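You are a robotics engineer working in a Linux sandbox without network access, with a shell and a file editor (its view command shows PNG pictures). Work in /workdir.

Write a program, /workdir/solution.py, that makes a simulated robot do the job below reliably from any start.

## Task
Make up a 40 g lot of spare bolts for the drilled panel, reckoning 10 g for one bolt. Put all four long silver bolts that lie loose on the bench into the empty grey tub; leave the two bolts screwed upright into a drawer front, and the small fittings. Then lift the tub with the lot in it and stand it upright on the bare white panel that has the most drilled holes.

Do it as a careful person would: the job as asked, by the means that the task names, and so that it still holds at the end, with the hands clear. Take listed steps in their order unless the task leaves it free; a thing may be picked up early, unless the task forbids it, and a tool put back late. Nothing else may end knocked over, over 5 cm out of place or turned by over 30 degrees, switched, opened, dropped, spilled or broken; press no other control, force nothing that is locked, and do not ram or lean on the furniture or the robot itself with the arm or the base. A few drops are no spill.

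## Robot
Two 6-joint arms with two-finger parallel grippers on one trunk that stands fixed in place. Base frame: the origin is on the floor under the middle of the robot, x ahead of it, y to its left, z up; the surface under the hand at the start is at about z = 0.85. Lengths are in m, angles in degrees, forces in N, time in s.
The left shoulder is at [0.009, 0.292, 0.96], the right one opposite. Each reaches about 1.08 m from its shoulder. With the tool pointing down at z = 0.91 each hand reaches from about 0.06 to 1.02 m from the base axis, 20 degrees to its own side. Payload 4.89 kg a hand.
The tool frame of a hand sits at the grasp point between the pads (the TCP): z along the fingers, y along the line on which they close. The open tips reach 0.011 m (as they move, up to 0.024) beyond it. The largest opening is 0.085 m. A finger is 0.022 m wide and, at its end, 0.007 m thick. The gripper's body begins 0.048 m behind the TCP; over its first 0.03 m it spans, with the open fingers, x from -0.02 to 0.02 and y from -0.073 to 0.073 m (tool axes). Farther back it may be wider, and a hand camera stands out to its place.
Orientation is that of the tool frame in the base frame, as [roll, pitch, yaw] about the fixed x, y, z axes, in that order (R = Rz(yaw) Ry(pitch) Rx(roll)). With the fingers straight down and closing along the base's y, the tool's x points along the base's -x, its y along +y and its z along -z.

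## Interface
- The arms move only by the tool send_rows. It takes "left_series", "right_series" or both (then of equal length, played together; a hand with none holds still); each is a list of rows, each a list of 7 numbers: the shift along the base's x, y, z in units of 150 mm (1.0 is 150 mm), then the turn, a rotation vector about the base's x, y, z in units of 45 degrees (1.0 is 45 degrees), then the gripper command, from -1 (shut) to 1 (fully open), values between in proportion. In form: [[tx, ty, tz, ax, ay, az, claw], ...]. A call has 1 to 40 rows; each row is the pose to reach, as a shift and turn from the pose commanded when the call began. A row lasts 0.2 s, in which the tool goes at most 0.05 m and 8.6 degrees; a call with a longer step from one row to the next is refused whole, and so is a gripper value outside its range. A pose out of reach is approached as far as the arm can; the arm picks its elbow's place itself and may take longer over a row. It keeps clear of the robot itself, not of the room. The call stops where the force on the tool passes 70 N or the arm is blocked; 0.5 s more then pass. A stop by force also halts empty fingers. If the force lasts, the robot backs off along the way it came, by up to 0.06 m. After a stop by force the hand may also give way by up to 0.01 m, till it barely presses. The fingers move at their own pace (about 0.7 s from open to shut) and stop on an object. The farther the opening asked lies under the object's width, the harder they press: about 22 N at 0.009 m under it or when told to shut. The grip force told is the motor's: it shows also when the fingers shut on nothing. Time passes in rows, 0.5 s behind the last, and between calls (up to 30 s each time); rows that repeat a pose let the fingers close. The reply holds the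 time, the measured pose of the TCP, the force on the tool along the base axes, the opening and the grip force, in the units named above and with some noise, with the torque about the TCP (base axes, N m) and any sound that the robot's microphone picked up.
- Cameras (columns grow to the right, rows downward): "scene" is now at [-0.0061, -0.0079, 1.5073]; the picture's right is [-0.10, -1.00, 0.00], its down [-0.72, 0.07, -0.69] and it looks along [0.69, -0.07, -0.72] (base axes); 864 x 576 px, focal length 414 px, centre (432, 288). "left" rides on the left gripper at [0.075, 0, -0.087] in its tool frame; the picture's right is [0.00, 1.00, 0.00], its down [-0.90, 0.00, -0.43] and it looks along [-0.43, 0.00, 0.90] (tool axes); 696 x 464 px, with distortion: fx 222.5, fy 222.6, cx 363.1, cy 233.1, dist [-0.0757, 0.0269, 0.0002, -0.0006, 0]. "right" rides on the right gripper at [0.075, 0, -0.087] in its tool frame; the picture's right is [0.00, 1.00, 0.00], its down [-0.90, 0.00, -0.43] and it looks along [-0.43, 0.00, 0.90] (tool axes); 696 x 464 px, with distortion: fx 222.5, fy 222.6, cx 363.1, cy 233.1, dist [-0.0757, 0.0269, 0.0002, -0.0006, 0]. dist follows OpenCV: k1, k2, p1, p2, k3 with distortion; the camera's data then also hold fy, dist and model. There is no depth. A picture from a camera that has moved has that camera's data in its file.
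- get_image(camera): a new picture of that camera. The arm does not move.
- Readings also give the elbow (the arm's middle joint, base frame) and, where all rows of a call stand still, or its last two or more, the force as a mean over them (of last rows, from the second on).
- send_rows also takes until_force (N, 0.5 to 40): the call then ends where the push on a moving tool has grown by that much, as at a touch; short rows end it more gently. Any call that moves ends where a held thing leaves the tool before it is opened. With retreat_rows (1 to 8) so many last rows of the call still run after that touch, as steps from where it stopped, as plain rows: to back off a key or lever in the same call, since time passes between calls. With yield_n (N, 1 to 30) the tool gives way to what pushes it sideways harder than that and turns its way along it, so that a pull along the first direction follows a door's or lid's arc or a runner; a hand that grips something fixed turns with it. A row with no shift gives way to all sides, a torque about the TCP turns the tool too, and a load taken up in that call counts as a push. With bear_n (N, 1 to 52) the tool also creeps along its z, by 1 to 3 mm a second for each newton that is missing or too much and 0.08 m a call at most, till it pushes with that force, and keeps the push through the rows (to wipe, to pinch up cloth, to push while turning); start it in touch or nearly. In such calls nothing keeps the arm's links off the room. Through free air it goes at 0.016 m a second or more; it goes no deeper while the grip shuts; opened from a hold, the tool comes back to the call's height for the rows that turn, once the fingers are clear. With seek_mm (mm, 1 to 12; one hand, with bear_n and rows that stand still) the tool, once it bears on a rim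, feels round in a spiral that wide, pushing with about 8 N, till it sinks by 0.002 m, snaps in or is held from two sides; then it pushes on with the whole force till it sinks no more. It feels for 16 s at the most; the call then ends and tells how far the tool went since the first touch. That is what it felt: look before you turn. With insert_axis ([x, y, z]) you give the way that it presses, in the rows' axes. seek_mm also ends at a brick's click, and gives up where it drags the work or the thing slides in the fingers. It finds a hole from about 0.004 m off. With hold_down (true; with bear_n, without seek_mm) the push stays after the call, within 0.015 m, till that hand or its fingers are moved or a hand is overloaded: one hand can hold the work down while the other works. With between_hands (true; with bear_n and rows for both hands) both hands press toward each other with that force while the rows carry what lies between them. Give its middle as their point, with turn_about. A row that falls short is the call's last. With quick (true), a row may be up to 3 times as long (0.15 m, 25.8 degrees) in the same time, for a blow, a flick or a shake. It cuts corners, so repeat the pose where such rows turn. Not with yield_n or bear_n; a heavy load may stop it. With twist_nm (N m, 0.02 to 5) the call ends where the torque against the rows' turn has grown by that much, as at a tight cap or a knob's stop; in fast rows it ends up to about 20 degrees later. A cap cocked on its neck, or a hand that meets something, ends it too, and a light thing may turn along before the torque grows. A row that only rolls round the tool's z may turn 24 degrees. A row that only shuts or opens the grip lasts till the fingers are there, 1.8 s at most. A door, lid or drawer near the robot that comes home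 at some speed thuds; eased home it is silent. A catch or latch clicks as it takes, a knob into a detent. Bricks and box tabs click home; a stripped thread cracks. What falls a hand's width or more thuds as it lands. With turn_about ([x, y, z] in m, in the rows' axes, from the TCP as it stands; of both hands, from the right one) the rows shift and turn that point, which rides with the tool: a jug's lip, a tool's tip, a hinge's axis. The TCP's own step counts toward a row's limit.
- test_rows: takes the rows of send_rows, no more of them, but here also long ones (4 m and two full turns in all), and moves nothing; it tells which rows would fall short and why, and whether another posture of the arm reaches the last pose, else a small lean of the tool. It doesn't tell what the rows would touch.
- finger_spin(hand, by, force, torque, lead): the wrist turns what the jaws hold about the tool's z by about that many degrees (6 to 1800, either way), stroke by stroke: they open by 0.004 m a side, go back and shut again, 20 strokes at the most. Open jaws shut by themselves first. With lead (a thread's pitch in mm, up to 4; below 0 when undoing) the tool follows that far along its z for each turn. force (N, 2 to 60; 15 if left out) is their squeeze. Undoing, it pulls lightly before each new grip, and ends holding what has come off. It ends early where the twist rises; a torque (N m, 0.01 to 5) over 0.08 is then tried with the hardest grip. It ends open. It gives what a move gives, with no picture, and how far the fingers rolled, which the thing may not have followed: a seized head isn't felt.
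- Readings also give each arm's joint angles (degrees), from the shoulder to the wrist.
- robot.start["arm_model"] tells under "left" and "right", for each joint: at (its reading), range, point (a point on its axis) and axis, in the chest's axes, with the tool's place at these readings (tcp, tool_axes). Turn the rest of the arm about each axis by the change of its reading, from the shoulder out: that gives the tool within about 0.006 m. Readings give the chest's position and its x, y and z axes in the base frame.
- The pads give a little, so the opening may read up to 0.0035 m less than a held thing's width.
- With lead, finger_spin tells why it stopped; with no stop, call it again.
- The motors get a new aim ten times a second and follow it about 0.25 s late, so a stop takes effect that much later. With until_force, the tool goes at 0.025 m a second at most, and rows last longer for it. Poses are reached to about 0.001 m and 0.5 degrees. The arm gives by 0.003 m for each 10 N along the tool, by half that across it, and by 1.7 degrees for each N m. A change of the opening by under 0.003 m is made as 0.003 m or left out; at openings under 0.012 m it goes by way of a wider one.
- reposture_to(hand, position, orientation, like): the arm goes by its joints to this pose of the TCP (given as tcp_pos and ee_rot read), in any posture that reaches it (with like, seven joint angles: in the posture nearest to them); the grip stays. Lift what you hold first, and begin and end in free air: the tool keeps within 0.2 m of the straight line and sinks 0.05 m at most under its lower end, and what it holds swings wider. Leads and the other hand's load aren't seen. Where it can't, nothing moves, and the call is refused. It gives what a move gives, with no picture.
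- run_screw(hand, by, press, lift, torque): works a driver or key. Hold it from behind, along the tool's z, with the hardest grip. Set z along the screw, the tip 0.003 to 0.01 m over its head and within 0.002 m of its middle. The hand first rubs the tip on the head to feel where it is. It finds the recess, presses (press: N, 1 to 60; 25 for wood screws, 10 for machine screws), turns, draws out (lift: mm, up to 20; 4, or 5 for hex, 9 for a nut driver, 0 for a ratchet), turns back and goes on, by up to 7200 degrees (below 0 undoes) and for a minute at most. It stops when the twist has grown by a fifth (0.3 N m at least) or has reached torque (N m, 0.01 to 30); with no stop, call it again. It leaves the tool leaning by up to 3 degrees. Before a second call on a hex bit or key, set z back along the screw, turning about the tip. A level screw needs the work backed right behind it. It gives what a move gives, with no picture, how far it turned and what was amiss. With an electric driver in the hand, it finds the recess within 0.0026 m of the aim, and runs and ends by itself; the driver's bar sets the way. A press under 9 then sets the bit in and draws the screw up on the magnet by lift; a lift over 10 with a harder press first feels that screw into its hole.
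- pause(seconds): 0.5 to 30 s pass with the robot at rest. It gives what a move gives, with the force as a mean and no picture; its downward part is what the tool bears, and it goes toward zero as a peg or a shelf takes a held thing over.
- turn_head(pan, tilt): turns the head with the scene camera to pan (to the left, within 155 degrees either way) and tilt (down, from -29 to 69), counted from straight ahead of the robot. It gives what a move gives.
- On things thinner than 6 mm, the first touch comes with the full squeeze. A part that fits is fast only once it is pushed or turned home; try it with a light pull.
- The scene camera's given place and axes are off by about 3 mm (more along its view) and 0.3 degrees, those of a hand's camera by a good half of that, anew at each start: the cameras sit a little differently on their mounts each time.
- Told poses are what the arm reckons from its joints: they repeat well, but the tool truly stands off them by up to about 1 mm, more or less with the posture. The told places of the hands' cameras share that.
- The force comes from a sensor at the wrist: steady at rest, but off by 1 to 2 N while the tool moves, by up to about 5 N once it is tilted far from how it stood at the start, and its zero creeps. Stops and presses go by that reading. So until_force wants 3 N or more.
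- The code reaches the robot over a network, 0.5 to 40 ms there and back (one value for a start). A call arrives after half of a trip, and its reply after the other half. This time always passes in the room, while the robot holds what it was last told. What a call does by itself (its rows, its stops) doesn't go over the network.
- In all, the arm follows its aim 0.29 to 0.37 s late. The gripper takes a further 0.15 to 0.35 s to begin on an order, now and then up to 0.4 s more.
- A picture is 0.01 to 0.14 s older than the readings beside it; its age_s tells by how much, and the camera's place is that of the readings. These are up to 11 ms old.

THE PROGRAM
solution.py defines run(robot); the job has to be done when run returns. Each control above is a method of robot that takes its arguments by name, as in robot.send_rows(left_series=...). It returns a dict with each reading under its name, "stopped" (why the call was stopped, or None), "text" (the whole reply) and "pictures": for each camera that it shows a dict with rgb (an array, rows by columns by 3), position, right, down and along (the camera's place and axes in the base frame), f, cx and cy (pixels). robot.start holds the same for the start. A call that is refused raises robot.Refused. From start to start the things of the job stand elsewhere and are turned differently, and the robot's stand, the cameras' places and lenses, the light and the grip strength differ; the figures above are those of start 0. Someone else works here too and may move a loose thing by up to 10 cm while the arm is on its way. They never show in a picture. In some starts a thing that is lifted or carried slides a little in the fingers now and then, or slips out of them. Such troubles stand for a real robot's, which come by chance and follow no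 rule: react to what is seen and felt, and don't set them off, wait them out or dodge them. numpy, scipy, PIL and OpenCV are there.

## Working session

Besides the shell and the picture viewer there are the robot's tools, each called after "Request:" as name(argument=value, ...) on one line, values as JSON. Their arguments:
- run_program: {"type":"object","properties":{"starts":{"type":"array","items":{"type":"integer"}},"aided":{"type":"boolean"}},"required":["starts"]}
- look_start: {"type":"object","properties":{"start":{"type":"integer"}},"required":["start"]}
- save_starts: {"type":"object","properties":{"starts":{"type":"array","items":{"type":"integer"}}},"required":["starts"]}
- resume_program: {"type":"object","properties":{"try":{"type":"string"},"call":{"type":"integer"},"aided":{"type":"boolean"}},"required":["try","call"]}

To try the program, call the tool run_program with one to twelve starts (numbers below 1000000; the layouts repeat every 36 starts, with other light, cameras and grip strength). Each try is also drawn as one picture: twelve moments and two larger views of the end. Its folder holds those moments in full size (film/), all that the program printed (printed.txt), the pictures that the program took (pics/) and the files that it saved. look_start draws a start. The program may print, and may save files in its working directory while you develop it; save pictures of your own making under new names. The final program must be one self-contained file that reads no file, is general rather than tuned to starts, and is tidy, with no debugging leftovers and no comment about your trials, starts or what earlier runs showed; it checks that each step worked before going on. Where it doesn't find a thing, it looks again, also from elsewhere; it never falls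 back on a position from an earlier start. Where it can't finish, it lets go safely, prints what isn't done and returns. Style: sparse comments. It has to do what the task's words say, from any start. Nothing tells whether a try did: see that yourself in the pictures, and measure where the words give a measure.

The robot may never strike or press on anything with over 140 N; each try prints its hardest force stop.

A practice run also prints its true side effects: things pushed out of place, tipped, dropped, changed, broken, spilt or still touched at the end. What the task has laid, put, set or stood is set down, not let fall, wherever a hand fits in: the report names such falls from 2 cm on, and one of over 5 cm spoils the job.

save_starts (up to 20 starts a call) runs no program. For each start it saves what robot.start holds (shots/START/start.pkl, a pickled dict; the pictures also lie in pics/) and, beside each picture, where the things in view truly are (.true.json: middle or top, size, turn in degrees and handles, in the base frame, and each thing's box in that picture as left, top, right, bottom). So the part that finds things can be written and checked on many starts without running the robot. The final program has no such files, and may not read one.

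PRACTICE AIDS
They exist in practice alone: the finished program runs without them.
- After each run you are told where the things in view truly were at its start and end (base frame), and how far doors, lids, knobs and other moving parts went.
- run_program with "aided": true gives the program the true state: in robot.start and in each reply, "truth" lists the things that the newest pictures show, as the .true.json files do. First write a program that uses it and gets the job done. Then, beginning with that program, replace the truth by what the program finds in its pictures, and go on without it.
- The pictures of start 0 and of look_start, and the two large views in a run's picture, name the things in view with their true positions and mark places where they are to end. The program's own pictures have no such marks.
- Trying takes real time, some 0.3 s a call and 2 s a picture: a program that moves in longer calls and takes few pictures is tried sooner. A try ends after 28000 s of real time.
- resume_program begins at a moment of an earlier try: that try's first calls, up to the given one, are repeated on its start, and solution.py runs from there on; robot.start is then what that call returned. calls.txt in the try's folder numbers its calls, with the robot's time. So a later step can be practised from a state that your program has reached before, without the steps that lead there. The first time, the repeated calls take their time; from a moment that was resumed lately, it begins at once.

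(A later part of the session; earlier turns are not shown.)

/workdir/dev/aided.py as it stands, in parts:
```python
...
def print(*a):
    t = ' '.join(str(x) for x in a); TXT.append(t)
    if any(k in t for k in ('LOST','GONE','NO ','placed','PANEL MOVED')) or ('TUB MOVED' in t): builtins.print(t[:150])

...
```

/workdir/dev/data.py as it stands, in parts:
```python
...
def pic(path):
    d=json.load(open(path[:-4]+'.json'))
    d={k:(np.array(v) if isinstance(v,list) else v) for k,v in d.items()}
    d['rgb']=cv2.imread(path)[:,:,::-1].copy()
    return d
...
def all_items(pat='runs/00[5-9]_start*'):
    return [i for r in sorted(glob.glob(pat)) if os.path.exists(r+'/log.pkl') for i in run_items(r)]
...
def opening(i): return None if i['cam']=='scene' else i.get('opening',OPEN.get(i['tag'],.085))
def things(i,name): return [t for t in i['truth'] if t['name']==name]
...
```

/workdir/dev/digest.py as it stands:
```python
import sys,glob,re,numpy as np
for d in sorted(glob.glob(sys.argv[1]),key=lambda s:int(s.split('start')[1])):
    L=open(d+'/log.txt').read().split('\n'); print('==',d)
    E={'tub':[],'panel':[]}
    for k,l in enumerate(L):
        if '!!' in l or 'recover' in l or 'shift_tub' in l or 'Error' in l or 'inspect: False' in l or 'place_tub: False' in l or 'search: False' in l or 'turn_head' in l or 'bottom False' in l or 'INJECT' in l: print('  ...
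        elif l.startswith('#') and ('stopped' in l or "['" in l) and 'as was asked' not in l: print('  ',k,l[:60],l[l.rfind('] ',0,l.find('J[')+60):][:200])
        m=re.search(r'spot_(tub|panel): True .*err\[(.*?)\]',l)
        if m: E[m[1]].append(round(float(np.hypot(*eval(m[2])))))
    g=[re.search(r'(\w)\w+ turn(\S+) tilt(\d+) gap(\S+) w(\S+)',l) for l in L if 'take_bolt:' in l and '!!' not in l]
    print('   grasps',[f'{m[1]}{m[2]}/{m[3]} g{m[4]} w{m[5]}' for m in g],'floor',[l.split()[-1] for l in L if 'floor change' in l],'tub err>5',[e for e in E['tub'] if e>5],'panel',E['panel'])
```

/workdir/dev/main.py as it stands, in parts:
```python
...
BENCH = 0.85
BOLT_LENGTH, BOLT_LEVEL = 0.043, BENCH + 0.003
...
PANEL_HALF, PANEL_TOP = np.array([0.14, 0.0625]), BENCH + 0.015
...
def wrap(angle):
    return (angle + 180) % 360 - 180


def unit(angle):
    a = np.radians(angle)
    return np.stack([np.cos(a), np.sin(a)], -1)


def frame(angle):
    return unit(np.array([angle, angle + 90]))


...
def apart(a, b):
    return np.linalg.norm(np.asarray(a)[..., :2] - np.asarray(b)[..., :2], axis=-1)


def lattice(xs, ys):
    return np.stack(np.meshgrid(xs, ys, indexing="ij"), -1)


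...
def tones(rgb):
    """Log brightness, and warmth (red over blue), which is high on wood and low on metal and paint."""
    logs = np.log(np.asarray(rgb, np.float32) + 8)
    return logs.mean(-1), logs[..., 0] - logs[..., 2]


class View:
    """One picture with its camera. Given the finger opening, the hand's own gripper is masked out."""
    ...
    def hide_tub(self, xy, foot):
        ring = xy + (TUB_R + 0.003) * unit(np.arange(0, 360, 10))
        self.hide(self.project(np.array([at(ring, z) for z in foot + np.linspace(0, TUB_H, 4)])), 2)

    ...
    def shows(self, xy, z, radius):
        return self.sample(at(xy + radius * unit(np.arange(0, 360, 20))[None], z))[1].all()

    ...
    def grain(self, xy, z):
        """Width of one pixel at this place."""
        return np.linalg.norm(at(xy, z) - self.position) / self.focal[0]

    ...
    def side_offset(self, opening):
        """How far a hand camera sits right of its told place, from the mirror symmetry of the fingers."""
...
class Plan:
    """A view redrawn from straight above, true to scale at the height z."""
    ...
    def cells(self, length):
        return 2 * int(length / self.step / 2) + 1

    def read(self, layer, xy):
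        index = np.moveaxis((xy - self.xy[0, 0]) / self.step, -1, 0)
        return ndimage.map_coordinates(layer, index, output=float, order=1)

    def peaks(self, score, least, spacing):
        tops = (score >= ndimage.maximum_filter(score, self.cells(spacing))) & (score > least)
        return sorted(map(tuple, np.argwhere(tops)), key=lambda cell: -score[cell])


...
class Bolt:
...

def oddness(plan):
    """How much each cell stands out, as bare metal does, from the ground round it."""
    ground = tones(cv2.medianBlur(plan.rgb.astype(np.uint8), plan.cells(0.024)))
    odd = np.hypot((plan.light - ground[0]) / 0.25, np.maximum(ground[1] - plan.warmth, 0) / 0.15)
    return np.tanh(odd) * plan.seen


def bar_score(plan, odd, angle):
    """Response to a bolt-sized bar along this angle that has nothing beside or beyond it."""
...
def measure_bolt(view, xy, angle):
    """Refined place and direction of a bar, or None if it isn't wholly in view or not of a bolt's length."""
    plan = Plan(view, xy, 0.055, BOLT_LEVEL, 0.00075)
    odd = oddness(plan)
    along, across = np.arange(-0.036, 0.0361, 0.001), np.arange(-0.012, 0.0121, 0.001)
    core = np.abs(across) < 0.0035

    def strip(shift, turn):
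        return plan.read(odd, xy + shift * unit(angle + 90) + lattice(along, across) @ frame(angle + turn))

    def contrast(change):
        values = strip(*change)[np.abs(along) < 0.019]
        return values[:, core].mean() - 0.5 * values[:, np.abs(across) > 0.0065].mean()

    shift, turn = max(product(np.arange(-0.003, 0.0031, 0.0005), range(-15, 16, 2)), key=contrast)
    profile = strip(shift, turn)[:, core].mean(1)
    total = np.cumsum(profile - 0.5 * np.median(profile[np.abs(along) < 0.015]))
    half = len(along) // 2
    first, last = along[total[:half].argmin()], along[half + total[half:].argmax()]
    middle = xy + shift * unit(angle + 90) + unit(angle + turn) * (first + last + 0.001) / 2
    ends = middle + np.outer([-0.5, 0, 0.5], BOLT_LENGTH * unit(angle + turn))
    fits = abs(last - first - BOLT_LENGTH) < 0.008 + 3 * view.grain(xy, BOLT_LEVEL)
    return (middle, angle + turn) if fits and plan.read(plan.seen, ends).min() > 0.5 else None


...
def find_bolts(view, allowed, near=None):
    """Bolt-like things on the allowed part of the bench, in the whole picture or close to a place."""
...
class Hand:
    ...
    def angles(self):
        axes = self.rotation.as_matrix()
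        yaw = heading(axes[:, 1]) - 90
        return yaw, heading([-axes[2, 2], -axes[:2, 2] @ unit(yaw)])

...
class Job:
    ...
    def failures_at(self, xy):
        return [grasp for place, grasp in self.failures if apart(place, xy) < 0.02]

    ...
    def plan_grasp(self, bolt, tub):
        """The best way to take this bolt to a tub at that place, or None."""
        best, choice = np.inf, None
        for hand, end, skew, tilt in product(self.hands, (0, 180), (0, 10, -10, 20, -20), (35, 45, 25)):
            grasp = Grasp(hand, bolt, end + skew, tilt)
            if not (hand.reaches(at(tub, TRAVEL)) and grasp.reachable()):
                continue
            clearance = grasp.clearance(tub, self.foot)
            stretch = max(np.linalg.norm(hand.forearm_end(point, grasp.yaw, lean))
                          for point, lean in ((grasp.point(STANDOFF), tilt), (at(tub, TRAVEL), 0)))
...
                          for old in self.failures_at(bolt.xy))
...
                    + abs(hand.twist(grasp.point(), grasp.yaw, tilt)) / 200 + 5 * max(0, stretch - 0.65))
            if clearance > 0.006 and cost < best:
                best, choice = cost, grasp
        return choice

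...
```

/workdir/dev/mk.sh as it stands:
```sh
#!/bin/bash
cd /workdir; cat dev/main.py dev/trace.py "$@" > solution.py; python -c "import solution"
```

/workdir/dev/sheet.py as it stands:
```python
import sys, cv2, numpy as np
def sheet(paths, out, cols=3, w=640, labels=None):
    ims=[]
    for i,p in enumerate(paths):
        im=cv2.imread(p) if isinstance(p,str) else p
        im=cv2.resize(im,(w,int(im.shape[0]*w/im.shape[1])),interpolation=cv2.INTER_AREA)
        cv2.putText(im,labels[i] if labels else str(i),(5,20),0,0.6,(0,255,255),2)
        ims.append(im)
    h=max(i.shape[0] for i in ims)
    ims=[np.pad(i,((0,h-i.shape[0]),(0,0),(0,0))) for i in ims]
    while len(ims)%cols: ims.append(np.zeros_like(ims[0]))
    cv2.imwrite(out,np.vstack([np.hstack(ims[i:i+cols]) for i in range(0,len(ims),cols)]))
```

```bash
cd /workdir; python dev/digest.py 'runs/012_start*' | grep -v turn_head | cut -c1-230; grep -B3 '!! take_bolt' runs/012_start39/log.txt | cut -c1-220;  grep -B8 '!! ' runs/012_start42/log.txt | cut -c1-250
```

```text
== runs/012_start16
   grasps ['l180/35 g0.100 w0.006', 'l0/35 g0.113 w0.006', 'r0/35 g0.064 w0.006', 'r180/35 g0.222 w0.006'] floor ['353', '355', '228', '355'] tub err>5 [] panel [3, 3, 3, 3, 3]
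== runs/012_start17
   grasps ['l0/45 g0.014 w0.006', 'l0/35 g0.137 w0.006', 'r0/35 g0.048 w0.006', 'r180/35 g0.245 w0.006'] floor ['710', '184', '362', '214'] tub err>5 [] panel [5, 8, 3, 3, 3]
== runs/012_start18
   grasps ['l0/35 g0.039 w0.0059', 'r0/35 g0.034 w0.0059', 'l0/35 g0.171 w0.0059', 'r180/35 g0.247 w0.0059'] floor ['305', '398', '911', '290'] tub err>5 [] panel [7, 7, 2, 2, 2]
== runs/012_start19
   grasps ['l0/35 g0.041 w0.0059', 'r180/35 g0.100 w0.0059', 'l0/35 g0.177 w0.0059', 'r180/35 g0.189 w0.0059'] floor ['274', '261', '608', '543'] tub err>5 [] panel [7, 7, 2, 2, 2]
== runs/012_start36
   grasps ['r180/35 g0.007 w0.0059', 'r180/35 g0.051 w0.0059', 'l0/35 g0.167 w0.0059', 'l180/35 g0.157 w0.0056'] floor ['253', '332', '361', '122'] tub err>5 [] panel [7, 7, 1, 1, 3]
== runs/012_start37
   grasps ['l0/35 g0.038 w0.0061', 'l180/35 g0.021 w0.0061', 'l0/35 g0.190 w0.0061', 'l0/35 g0.310 w0.0061'] floor ['132', '253', '294', '200'] tub err>5 [] panel [6, 6, 2, 2, 2]
== runs/012_start38
   grasps ['l0/35 g0.011 w0.0059', 'l0/35 g0.043 w0.0059', 'l0/35 g0.183 w0.0059', 'r180/35 g0.413 w0.0059'] floor ['166', '221', '373', '378'] tub err>5 [6] panel [6, 6, 3, 3, 3]
== runs/012_start39
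   28    !! take_bolt: Mishap('the bolt or the tub has moved')
   42    recover: sure0 likely0
   57    !! take_bolt: Mishap('the bolt or the tub has moved')
   71    recover: sure0 likely0
   91    !! take_bolt: Mishap('the bolt or the tub has moved')
   105    recover: sure0 likely0
   grasps ['l200/35 g0.070 w0.006', 'l0/35 g0.061 w0.006', 'l0/35 g0.096 w0.006', 'r180/35 g0.273 w0.006'] floor ['216', '236', '265', '500'] tub err>5 [7, 7, 7, 7] panel [12, 12, 12, 12, 12, 3, 3, 3]
== runs/012_start40
   grasps ['l0/35 g0.036 w0.0059', 'l180/35 g0.150 w0.0059', 'l0/35 g0.162 w0.0059', 'l0/25 g0.253 w0.0059'] floor ['463', '456', '691', '311'] tub err>5 [] panel [3, 4, 2, 2, 5]
== runs/012_start41
   grasps ['r180/35 g0.104 w0.0059', 'l0/35 g0.063 w0.0059', 'r180/35 g0.159 w0.0059', 'l180/35 g0.070 w0.0059'] floor ['116', '200', '199', '85'] tub err>5 [10] panel [2, 2, 2, 3, 2]
== runs/012_start42
   34 #21 39.7 left n3 4 P[0.5452, 0.0286, 0.9224] R[179.6, 0.1, - ] stopped in row 3 (left hand): the held thing left the tool; the commanded pose is now the measured one 
   35    !! release_in_tub: Mishap('the load slipped out')
   57    recover: sure0 likely1
   257    search: False
   284    shift_tub: True [0.6194, 0.1619]
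   347    search: False
   grasps ['l0/35 g0.060 w0.0061', 'r0/35 g0.026 w0.0061', 'l0/35 g0.191 w0.0061', 'r180/35 g0.241 w0.0061'] floor ['405', '256', '422', '471', '1009'] tub err>5 [9, 9, 13, 16] panel [10, 10, 9, 6, 16, 9, 9, 6, 17, 10, 2, 2, 2]
== runs/012_start43
   grasps ['l0/35 g0.055 w0.006', 'l180/35 g0.076 w0.006', 'l0/35 g0.105 w0.006', 'r180/35 g0.285 w0.006'] floor ['355', '442', '322', '262'] tub err>5 [] panel [2, 2, 5, 2, 5]
#15 picture left take_bolt
   spot_tub: True [0.7064, 0.1139] 0.85 err[-0.6, 0.9] yaw-134.0 tilt0
   spot_bolts: ['[0.7, 0.2211] a91 d0.41 err[-0.0, -0.9] yaw180.0 tilt90']
   !! take_bolt: Mishap('the bolt or the tub has moved')
--
#32 picture right take_bolt
   spot_tub: True [0.7086, 0.1128] 0.85 err[1.6, -0.2] yaw-134.0 tilt0
   spot_bolts: ['[0.7, 0.2211] a91 d0.42 err[0.0, -0.9] yaw180.0 tilt90']
   !! take_bolt: Mishap('the bolt or the tub has moved')
--
#54 picture left take_bolt
   spot_tub: True [0.7066, 0.1139] 0.85 err[-0.4, 0.9] yaw-134.0 tilt0
   spot_bolts: ['[0.6998, 0.2217] a91 d0.43 err[-0.2, -0.3] yaw180.0 tilt90']
   !! take_bolt: Mishap('the bolt or the tub has moved')
#16 29.7 left n1  P[0.6064, 0.1505, 0.8771] R[179.9, -35.0, -169.1] F[0.2, 0.0, -1.2] w0.0204 J[9.0, 39.4, 0.0, 74.3, 80.3, 78.8, 16.5]  
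#17 31.4 left n2  P[0.6063, 0.1506, 0.8772] R[-179.3, -34.8, -169.6] F[0.1, 0.5, -0.4] w0.0061 J[8.8, 39.1, 0.0, 74.8, 80.9, 78.5, 16.1]  
#18 33.8 left n9  P[0.6053, 0.1503, 1.0098] R[179.9, -35.1, -169.1] F[0.0, 0.6, -1.3] w0.0061 J[9.0, 34.3, 0.0, 62.8, 63.6, 78.8, 16.5]  
   take_bolt: left turn0 tilt35 gap0.060 w0.0061
#19 35.5 left n5  P[0.5458, 0.0306, 1.0098] R[-179.9, 0.0, -168.9] F[-0.1, 0.8, 0.0] w0.0061 J[26.3, 18.1, 0.0, 88.5, 106.6, 89.9, 37.3]  
#20 picture left centre_over_tub
   spot_tub: True [0.5451, 0.0289] 0.85 err[3.1, -0.1] yaw-89.0 tilt0
#21 39.7 left n3 4 P[0.5452, 0.0286, 0.9224] R[179.6, 0.1, -168.9] F[0.4, -0.4, 0.5] w0.0 J[26.6, 22.8, 0.0, 95.6, 118.4, 90.4, 37.7] stopped in row 3 (left hand): the held thing left the tool; the commanded pose is now the measured one 
   !! release_in_tub: Mishap('the load slipped out')
```

```bash
cd /workdir && grep -v '^#[0-9]* [0-9]' runs/012_start39/log.txt | cut -c1-250 | sed -n 10,22p; python dev/at.py runs/012_start39 15,0.588,0.148 32,0.588,0.148 54,0.588,0.148
```

```text
   tub_has_gained: False sure0 likely0
#11 picture left inspect
   spot_tub: False [0.7067, 0.1129] 0.85 err[-0.3, -0.1] yaw-134.0 tilt0
#12 picture scene inspect
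   spot_tub: False [0.7067, 0.1129] 0.85 err[-0.3, -0.1] yaw-134.0 tilt0
   spot_bolts: ['[0.5885, 0.148] a13 d0.36 err[0.5, 0.0] yaw-80.0 tilt90']
   inspect: True
#15 picture left take_bolt
   spot_tub: True [0.7064, 0.1139] 0.85 err[-0.6, 0.9] yaw-134.0 tilt0
   spot_bolts: ['[0.7, 0.2211] a91 d0.41 err[-0.0, -0.9] yaw180.0 tilt90']
   !! take_bolt: Mishap('the bolt or the tub has moved')
#24 picture scene search
   spot_tub: True [0.7115, 0.1078] 0.85 err[4.5, -5.2] yaw-134.0 tilt0
15 runs/012_start39/pics/019_left.png
score 0.4616917 (array([0.587, 0.148]), np.int64(0)) (np.float64(0.4936574300130208), np.float64(-1.5848263331821995)) None None
32 runs/012_start39/pics/041_right.png
score 0.5706535 (array([0.585, 0.148]), np.int64(0)) (np.float64(0.4236440658569336), np.float64(-1.2919897351946148)) None None
54 runs/012_start39/pics/070_left.png
score 0.42587247 (array([0.587, 0.148]), np.int64(0)) (np.float64(0.5107494354248049), np.float64(-1.6971255711146762)) None None
```

View /workdir/dev/s1.png

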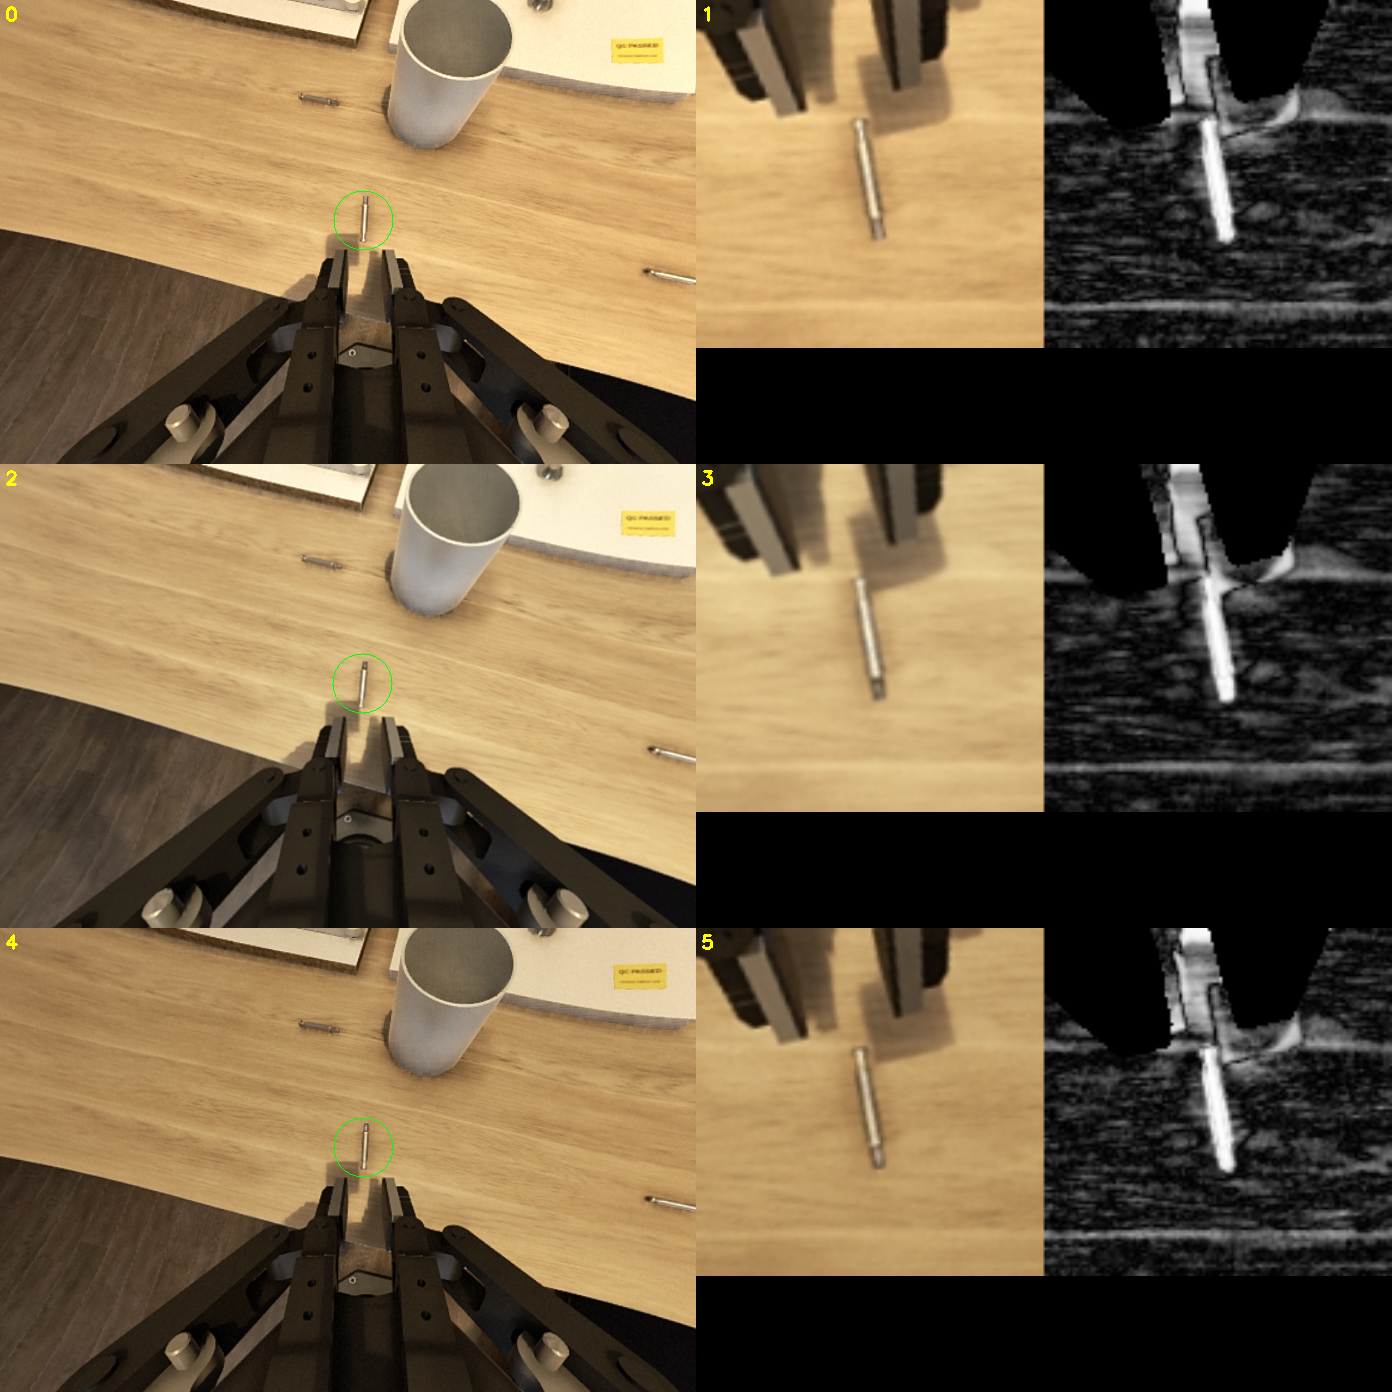

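```bash
cd /workdir && cat > dev/ev_close.py <<'E'
import sys; sys.path.insert(0,'dev')
import warnings; warnings.filterwarnings('ignore')
from data import *
import main, multiprocessing as mp
from main import *
cv2.setNumThreads(1)
old_odd=main.oddness
def checker(plan):
    board=255*(np.indices(plan.seen.shape).sum(0)%2)
    ground = tones(cv2.medianBlur(np.where(plan.seen[...,None],plan.rgb,board[...,None]).astype(np.uint8), plan.cells(0.024)))
    odd = np.hypot((plan.light - ground[0]) / 0.25, np.maximum(ground[1] - plan.warmth, 0) / 0.15)
    return np.tanh(odd) * plan.seen
def checker_warm(plan):
    board=255*(np.indices(plan.seen.shape).sum(0)%2)
    ground = tones(cv2.medianBlur(np.where(plan.seen[...,None],plan.rgb,board[...,None]).astype(np.uint8), plan.cells(0.024)))
    cool=ground[1] - plan.warmth
    odd = np.hypot((plan.light - ground[0]) / 0.25*np.clip(1+cool/0.06,0,1), np.maximum(cool, 0) / 0.15)
    return np.tanh(odd) * plan.seen
V=dict(old=old_odd,checker=checker,warm=checker_warm)
def work(i):
    v=View(pic(i['path']),opening(i))
    for t in things(i,'glue tub'): v.hide_tub(np.array(t['centre'][:2]),BENCH if t['centre'][2]<0.9 else PANEL_TOP)
    out=[]
    for t in things(i,'spare cam bolt'):
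        xy=np.array(t['centre'][:2])
        if t['centre'][2]>0.855 or not v.shows(xy,BOLT_LEVEL,0.02): continue
        if i['cam']!='scene' and v.grain(xy,BOLT_LEVEL)>0.0016: continue
        r=dict(path=i['path'],tag=i['tag'],cam=i['cam'],xy=xy,grain=v.grain(xy,BOLT_LEVEL))
        for n,f in V.items():
            main.oddness=f
            bs=[b for b in find_bolts(v,lambda p:apart(p,xy)<0.03,xy) if apart(b.xy,xy)<0.015]
            r[n]=(bs[0].doubt,apart(bs[0].xy,xy),abs(wrap(2*(bs[0].angle-t['yaw']-90))/2)) if bs else (9,np.nan,np.nan)
        out.append(r)
    return out
if __name__=='__main__':
    items=[i for i in all_items('runs/0[01][0-9]_start*') if i['tag'] in('inspect','take_bolt') and i['cam']!='scene']
    heads={}
    for i in all_items('runs/0[01][0-9]_start*'):
        if i['cam']=='scene' and i['tag']=='search': heads.setdefault(i['run'].split('start')[1],i)
    with mp.Pool(2) as p: R=[c for r in p.map(work,items+list(heads.values()),chunksize=8) for c in r]
    pickle.dump(R,open('dev/close.pkl','wb'))
    for tag in('inspect','take_bolt','search'):
        for n in V:
            A=np.array([r[n] for r in R if r['tag']==tag])
            print(tag,n,len(A),'miss',(A[:,0]>5).sum(),'>1.15',(A[:,0]>1.15).sum(),'>0.8',(A[:,0]>0.8).sum(),'err mm',np.round(np.nanpercentile(A[:,1]*1000,[50,90,99]),1),'ang',np.nanpercentile(A[:,2],[50,90,99]))
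E
time python dev/ev_close.py
```

```text
inspect old 201 miss 2 >1.15 19 >0.8 55 err mm [2.1 3.6 5.8] ang [1.   4.   8.02]
inspect checker 201 miss 2 >1.15 19 >0.8 55 err mm [2.1 3.6 5.8] ang [1.   4.   8.02]
inspect warm 201 miss 1 >1.15 17 >0.8 55 err mm [2.1 3.6 4.8] ang [1.   3.   4.01]
take_bolt old 204 miss 3 >1.15 4 >0.8 12 err mm [2.1 3.5 6.6] ang [1. 3. 7.]
take_bolt checker 204 miss 2 >1.15 3 >0.8 11 err mm [2.1 3.5 6.6] ang [1.   3.   6.99]
take_bolt warm 204 miss 2 >1.15 4 >0.8 13 err mm [2.2 3.6 9.2] ang [1.   2.   3.99]
search old 105 miss 1 >1.15 5 >0.8 7 err mm [ 4.6  7.4 11.5] ang [1. 2. 3.]
search checker 105 miss 1 >1.15 5 >0.8 7 err mm [ 4.7  7.4 11.5] ang [1. 2. 3.]
search warm 105 miss 3 >1.15 5 >0.8 9 err mm [ 4.7  8.2 10.4] ang [1.   3.   4.99]
real	3m24.780s
user	6m10.931s
sys	0m24.336s
```

```bash
cd /workdir && python - <<'E'
s=open('dev/main.py').read()
def rep(a,b):
    global s
    assert s.count(a)==1,(s.count(a),a); s=s.replace(a,b)
rep('''    ground = tones(cv2.medianBlur(plan.rgb.astype(np.uint8), plan.cells(0.024)))
''','''    chequer = 255 * (np.indices(plan.seen.shape).sum(0) % 2)  # leaves a median as it is
    filled = np.where(plan.seen[..., None], plan.rgb, chequer[..., None]).astype(np.uint8)
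    ground = tones(cv2.medianBlur(filled, plan.cells(0.024)))
''')
rep('''    profile = strip(shift, turn)[:, core].mean(1)
    total = np.cumsum(profile - 0.5 * np.median(profile[np.abs(along) < 0.015]))
    half = len(along) // 2
    first, last = along[total[:half].argmin()], along[half + total[half:].argmax()]
    middle = xy + shift * unit(angle + 90) + unit(angle + turn) * (first + last + 0.001) / 2
    ends = middle + np.outer([-0.5, 0, 0.5], BOLT_LENGTH * unit(angle + turn))
    fits = abs(last - first - BOLT_LENGTH) < 0.008 + 3 * view.grain(xy, BOLT_LEVEL)
    return (middle, angle + turn) if fits and plan.read(plan.seen, ends).min() > 0.5 else None
''','''    profile, half = strip(shift, turn)[:, core].mean(1), len(along) // 2
    for share in (0.5, 0.75):
        total = np.cumsum(profile - share * np.median(profile[np.abs(along) < 0.015]))
        first, last = along[total[:half].argmin()], along[half + total[half:].argmax()]
        if last - first < BOLT_LENGTH + 0.005:
            break
    middle = xy + shift * unit(angle + 90) + unit(angle + turn) * (first + last + 0.001) / 2
    ends = middle + np.outer([-0.5, 0, 0.5], BOLT_LENGTH * unit(angle + turn))
    fits = abs(last - first - BOLT_LENGTH) < 0.008 + 3 * view.grain(xy, BOLT_LEVEL)
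    return (middle, angle + turn) if fits and plan.read(plan.seen, ends).min() > 0.5 else None
''')
rep('''            repeats = sum(old is not None and old.hand is hand and abs(wrap(old.yaw - grasp.yaw)) < 15
                          for old in self.failures_at(bolt.xy))
            cost = (abs(tilt - 35) / 10 + abs(skew) / 8 + 100 * max(0, 0.025 - clearance) + 2 * repeats
''','''            repeats = sum(max(0, 1 - abs(wrap(old.yaw - grasp.yaw)) / 30 - abs(old.tilt - tilt) / 15)
                          for old in self.failures_at(bolt.xy) if old)
            cost = (abs(tilt - 35) / 10 + abs(skew) / 8 + 100 * max(0, 0.025 - clearance) + 3 * repeats
''')
open('dev/main.py','w').write(s)
s=open('dev/ev_close.py').read()
rep("V=dict(old=old_odd,checker=checker,warm=checker_warm)","V=dict(new=old_odd)")
open('dev/ev_close.py','w').write(s)
E
python dev/ev_close.py; python - <<'E'
import pickle,numpy as np
R=pickle.load(open('/workdir/dev/close.pkl','rb'))
for r in R:
    if r['new'][0]>5 or (r['new'][1]>0.0045 and r['tag']!='search') or r['new'][2]>5: print(r['path'],r['tag'],r['xy'],round(r['grain']*1000,2),np.round(r['new'],4))
E
```

```text
inspect new 201 miss 1 >1.15 18 >0.8 55 err mm [2.  3.5 4.8] ang [1.   4.   8.01]
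take_bolt new 204 miss 1 >1.15 3 >0.8 11 err mm [2.1 3.5 6.9] ang [1. 3. 7.]
search new 105 miss 1 >1.15 5 >0.8 6 err mm [ 4.8  7.7 11.5] ang [1. 2. 3.]
runs/007_start0/pics/092_left.png take_bolt [0.7   0.222] 0.9 [6.531e-01 1.700e-03 7.000e+00]
runs/008_start4/pics/016_left.png take_bolt [0.593 0.327] 1.59 [0.3464 0.0069 2.    ]
runs/008_start6/pics/016_left.png take_bolt [ 0.6   -0.138] 1.6 [0.2456 0.0061 1.    ]
runs/009_start0/pics/012_right.png inspect [ 0.692 -0.221] 1.27 [7.484e-01 1.700e-03 7.000e+00]
runs/009_start0/pics/122_left.png take_bolt [0.7   0.222] 0.9 [6.623e-01 1.700e-03 7.000e+00]
runs/009_start2/pics/178_left.png inspect [0.7   0.172] 1.1 [1.0416e+00 2.0000e-03 7.0000e+00]
runs/009_start2/pics/247_left.png inspect [0.693 0.172] 1.11 [1.3434e+00 2.2000e-03 8.0000e+00]
runs/009_start2/pics/304_left.png inspect [0.597 0.13 ] 1.1 [1.061  0.0048 0.    ]
runs/009_start4/pics/016_left.png take_bolt [0.593 0.327] 1.59 [0.3466 0.0073 2.    ]
runs/009_start4/pics/048_left.png take_bolt [0.593 0.327] 1.57 [0.3507 0.0064 2.    ]
runs/010_start11/pics/011_left.png inspect [0.588 0.148] 1.1 [1.3105e+00 2.2000e-03 9.0000e+00]
runs/010_start11/pics/085_left.png inspect [ 0.692 -0.221] 1.1 [1.1107 0.0049 1.    ]
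runs/010_start14/pics/036_left.png inspect [0.347 0.556] 1.11 [ 9. nan nan]
runs/011_start2/pics/037_left.png inspect [0.7   0.172] 1.1 [0.3887 0.0047 1.    ]
runs/012_start16/pics/039_left.png inspect [0.7   0.172] 1.1 [3.514e-01 1.100e-03 7.000e+00]
runs/012_start18/pics/048_right.png take_bolt [ 0.692 -0.271] 1.13 [0.2539 0.0045 1.    ]
runs/012_start36/pics/100_left.png take_bolt [0.7   0.222] 0.9 [3.128e-01 1.500e-03 7.000e+00]
runs/012_start38/pics/016_left.png take_bolt [ 0.6   -0.188] 1.59 [0.2438 0.0061 1.    ]
runs/012_start39/pics/019_left.png take_bolt [0.588 0.148] 0.9 [1.3063e+00 1.2400e-02 1.3000e+01]
runs/012_start39/pics/041_right.png take_bolt [0.588 0.148] 0.9 [ 9. nan nan]
runs/012_start39/pics/136_left.png inspect [ 0.6   -0.138] 1.1 [1.2276e+00 1.1000e-03 7.0000e+00]
runs/012_start40/pics/037_left.png inspect [0.716 0.334] 1.26 [1.3677e+00 6.0000e-03 1.8000e+01]
runs/012_start40/pics/042_left.png take_bolt [0.592 0.327] 0.9 [9.139e-01 2.000e-03 6.000e+00]
runs/012_start39/pics/003_scene.png search [0.7   0.222] 2.75 [ 9. nan nan]
```

```bash
cd /workdir && cat > dev/ev_meas.py <<'E'
import sys; sys.path.insert(0,'dev')
import warnings; warnings.filterwarnings('ignore')
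from data import *
import main, multiprocessing as mp
from main import *
cv2.setNumThreads(1)
def odd_of(plan,wl,sup,sc=0.15):
    chequer = 255 * (np.indices(plan.seen.shape).sum(0) % 2)
    ground = tones(cv2.medianBlur(np.where(plan.seen[..., None], plan.rgb, chequer[..., None]).astype(np.uint8), plan.cells(0.024)))
    cool=ground[1] - plan.warmth
    f=np.clip(1+cool/sup,0,1) if sup else 1
    return np.tanh(np.hypot((plan.light - ground[0]) * wl*f, np.maximum(cool, 0) / sc)) * plan.seen
def meas(view, xy, angle, wl=4, sup=0, sc=0.15, shares=(0.5,0.75), rounds=1):
    plan = Plan(view, xy, 0.055, BOLT_LEVEL, 0.00075)
    odd = odd_of(plan,wl,sup,sc)
    along, across = np.arange(-0.036, 0.0361, 0.001), np.arange(-0.012, 0.0121, 0.001)
    core = np.abs(across) < 0.0035
    for _ in range(rounds):
        def strip(shift, turn): return plan.read(odd, xy + shift * unit(angle + 90) + lattice(along, across) @ frame(angle + turn))
        def contrast(change):
            values = strip(*change)[np.abs(along) < 0.019]
            return values[:, core].mean() - 0.5 * values[:, np.abs(across) > 0.0065].mean()
        shift, turn = max(product(np.arange(-0.003, 0.0031, 0.0005), range(-15, 16, 2)), key=contrast)
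        profile, half = strip(shift, turn)[:, core].mean(1), len(along) // 2
        for share in shares:
            total = np.cumsum(profile - share * np.median(profile[np.abs(along) < 0.015]))
            first, last = along[total[:half].argmin()], along[half + total[half:].argmax()]
            if last - first < BOLT_LENGTH + 0.005: break
        xy,angle = xy + shift * unit(angle + 90) + unit(angle + turn) * (first + last + 0.001) / 2, angle+turn
    fits = abs(last - first - BOLT_LENGTH) < 0.008 + 3 * view.grain(xy, BOLT_LEVEL)
    return (xy, angle) if fits else None
V=dict(base={},two=dict(rounds=2),sup=dict(sup=0.06),wl2=dict(wl=2,sc=0.2),wl1=dict(wl=1,sc=0.2),wl1two=dict(wl=1,sc=0.2,rounds=2),wl2sup=dict(wl=2,sup=0.06,sc=0.2),wl0=dict(wl=0,sc=0.2),wl1s=dict(wl=1,sc=0.2,shares=(0.5,)))
def work(i):
    v=View(pic(i['path']),opening(i))
    if i['cam']!='scene': v.position+=v.side_offset(opening(i))*v.axes[0]
    for t in things(i,'glue tub'): v.hide_tub(np.array(t['centre'][:2]),BENCH if t['centre'][2]<0.9 else PANEL_TOP)
    out=[]
    for t in things(i,'spare cam bolt'):
        xy=np.array(t['centre'][:2])
        if t['centre'][2]>0.855 or not v.shows(xy,BOLT_LEVEL,0.02): continue
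        if i['cam']!='scene' and v.grain(xy,BOLT_LEVEL)>0.0012: continue
        plan = Plan(v, xy, 0.08, BOLT_LEVEL, 0.001); odd, angles = oddness(plan), np.arange(0, 180, 12)
        scores = np.array([bar_score(plan, odd, angle) for angle in angles]); best=scores.max(0)
        cells=[c for c in plan.peaks(best, 0.28, 0.04) if apart(plan.xy[c],xy)<0.02]
        if not cells: continue
        c=cells[0]; rough = plan.xy[c], angles[scores[:, c[0], c[1]].argmax()]
        r=dict(path=i['path'],tag=i['tag'],xy=xy)
        for n,k in V.items():
            m=meas(v,*rough,**k)
            r[n]=(*np.abs((m[0]-xy)@frame(t['yaw']+90).T)*1000,abs(wrap(2*(m[1]-t['yaw']-90))/2)) if m else (np.nan,)*3
        out.append(r)
    return out
if __name__=='__main__':
    items=[i for i in all_items('runs/0[01][0-9]_start*') if i['tag'] in('inspect','take_bolt') and i['cam']!='scene']
    heads={}
    for i in all_items('runs/0[01][0-9]_start*'):
        if i['cam']=='scene' and i['tag']=='search': heads.setdefault(i['run'].split('start')[1],i)
    with mp.Pool(2) as p: R=[c for r in p.map(work,items+list(heads.values()),chunksize=8) for c in r]
    pickle.dump(R,open('dev/meas.pkl','wb'))
    for tag in('inspect','take_bolt','search'):
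        for n in V:
            A=np.array([r[n] for r in R if r['tag']==tag])
            print(f'{tag:9s} {n:7s}',len(A),'miss',np.isnan(A[:,0]).sum(),*[f"{l} {np.round(np.nanpercentile(A[:,k],[50,90,98,100]),1)}" for k,l in enumerate(('along','across','angle'))])
E
time python dev/ev_meas.py
```

```text
inspect   base    161 miss 0 along [1.2 2.9 4.  6.1] across [0.7 1.8 2.3 2.7] angle [1. 5. 7. 9.]
inspect   two     161 miss 0 along [1.1 2.9 4.  6.1] across [0.7 1.7 2.3 2.7] angle [2. 4. 6. 8.]
inspect   sup     161 miss 0 along [1.3 3.3 4.6 6.1] across [0.7 1.5 2.  2.4] angle [1. 2. 3. 7.]
inspect   wl2     161 miss 0 along [1.3 3.2 4.6 6.1] across [0.6 1.5 2.1 2.3] angle [1. 3. 5. 7.]
inspect   wl1     161 miss 0 along [1.5 4.2 5.2 6.6] across [0.7 1.5 1.7 2.3] angle [1. 2. 3. 3.]
inspect   wl1two  161 miss 0 along [1.4 3.9 5.2 6.6] across [0.6 1.5 1.8 2.3] angle [1.  2.  3.8 6. ]
inspect   wl2sup  161 miss 0 along [1.4 3.9 5.4 7.2] across [0.7 1.5 1.8 2.4] angle [1. 2. 3. 5.]
inspect   wl0     161 miss 1 along [2.  5.  6.3 7.6] across [0.7 1.5 2.  2.5] angle [1. 2. 3. 5.]
inspect   wl1s    161 miss 0 along [1.5 4.2 5.2 6.6] across [0.7 1.5 1.7 2.3] angle [1. 2. 3. 3.]
take_bolt base    194 miss 1 along [1.3 2.6 3.5 9.4] across [0.6 1.6 2.9 3.1] angle [1. 3. 7. 9.]
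take_bolt two     194 miss 1 along [ 1.2  2.7  3.4 13.1] across [0.5 1.6 2.9 3.1] angle [ 1.  2.  6. 14.]
take_bolt sup     194 miss 0 along [ 1.4  3.1  4.2 12.6] across [0.6 1.6 2.6 2.8] angle [ 1.  2.  3. 11.]
take_bolt wl2     194 miss 0 along [1.4 3.  3.7 4.4] across [0.6 1.5 2.5 3. ] angle [1.  3.  5.1 9. ]
take_bolt wl1     194 miss 0 along [1.6 3.7 5.6 7.6] across [0.6 1.4 2.7 3. ] angle [1. 1. 3. 9.]
take_bolt wl1two  194 miss 0 along [1.6 3.6 5.6 7.1] across [0.7 1.4 2.4 2.8] angle [0. 2. 2. 4.]
take_bolt wl2sup  194 miss 0 along [1.6 3.4 4.7 6.7] across [0.6 1.6 2.6 2.8] angle [1. 2. 3. 9.]
take_bolt wl0     194 miss 4 along [2.6 6.  7.1 7.6] across [0.8 1.5 2.7 3.2] angle [1. 1. 3. 7.]
take_bolt wl1s    194 miss 0 along [1.6 3.7 5.6 7.6] across [0.6 1.4 2.6 3. ] angle [1. 1. 3. 9.]
search    base    105 miss 0 along [3.  5.8 8.4 8.9] across [2.6 6.5 8.  9.1] angle [1. 2. 3. 4.]
search    two     105 miss 0 along [3.  5.9 8.4 9. ] across [2.6 6.4 8.5 8.7] angle [1. 2. 3. 4.]
search    sup     105 miss 0 along [ 3.1  7.5  8.9 10.7] across [2.6 6.2 8.  8.7] angle [ 1.   3.   8.7 21. ]
search    wl2     105 miss 0 along [3.2 6.9 8.3 9.2] across [2.5 6.3 8.4 8.7] angle [1. 2. 3. 6.]
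search    wl1     105 miss 0 along [3.  7.  8.9 9.9] across [2.5 6.2 7.9 8.9] angle [1. 3. 5. 7.]
search    wl1two  105 miss 0 along [3.1 7.3 8.9 9.9] across [2.5 6.2 7.9 8.9] angle [1.  3.  4.9 8. ]
search    wl2sup  105 miss 0 along [ 3.1  7.3  9.2 11.2] across [2.5 6.  7.8 8.7] angle [ 1.   3.6  7.  21. ]
search    wl0     105 miss 1 along [ 3.3  7.7  9.5 11.7] across [2.5 6.1 8.7 9. ] angle [ 1.  3.  7. 21.]
search    wl1s    105 miss 0 along [3.1 7.1 8.3 9.9] across [2.5 6.2 7.9 8.9] angle [1. 3. 5. 7.]
real	2m39.788s
user	5m5.993s
sys	0m1.982s
```

```bash
cd /workdir && python - <<'E'
s=open('dev/main.py').read()
def rep(a,b):
    global s
    assert s.count(a)==1,(s.count(a),a); s=s.replace(a,b)
rep("def oddness(plan):","def oddness(plan, light_step=0.25, warmth_step=0.15):")
rep("(plan.light - ground[0]) / 0.25, np.maximum(ground[1] - plan.warmth, 0) / 0.15)","(plan.light - ground[0]) / light_step, np.maximum(ground[1] - plan.warmth, 0) / warmth_step)")
rep('''    plan = Plan(view, xy, 0.055, BOLT_LEVEL, 0.00075)
    odd = oddness(plan)
''','''    plan = Plan(view, xy, 0.055, BOLT_LEVEL, 0.00075)
    odd = oddness(plan, light_step=0.5, warmth_step=0.2)
''')
open('dev/main.py','w').write(s)
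s=open('dev/ev_close.py').read()
rep("            main.oddness=f\n","")
open('dev/ev_close.py','w').write(s)
E
python dev/ev_close.py; python dev/at.py runs/012_start39 3,0.7,0.222; dev/mk.sh
```

```text
inspect new 201 miss 1 >1.15 17 >0.8 54 err mm [2.  3.6 5.1] ang [1.   3.   6.01]
take_bolt new 204 miss 0 >1.15 1 >0.8 8 err mm [2.1 3.8 7.7] ang [1.   3.   6.97]
search new 105 miss 1 >1.15 5 >0.8 6 err mm [4.7 8.2 9.7] ang [1. 2. 3.]
3 runs/012_start39/pics/003_scene.png
score 0.6124952 (array([0.703, 0.216]), np.int64(84)) (np.float64(0.27353047260216307), np.float32(1.5965111)) (array([0.703, 0.216]), np.int64(93)) (np.float64(0.2842146158218384), np.float32(1.8104545))
```

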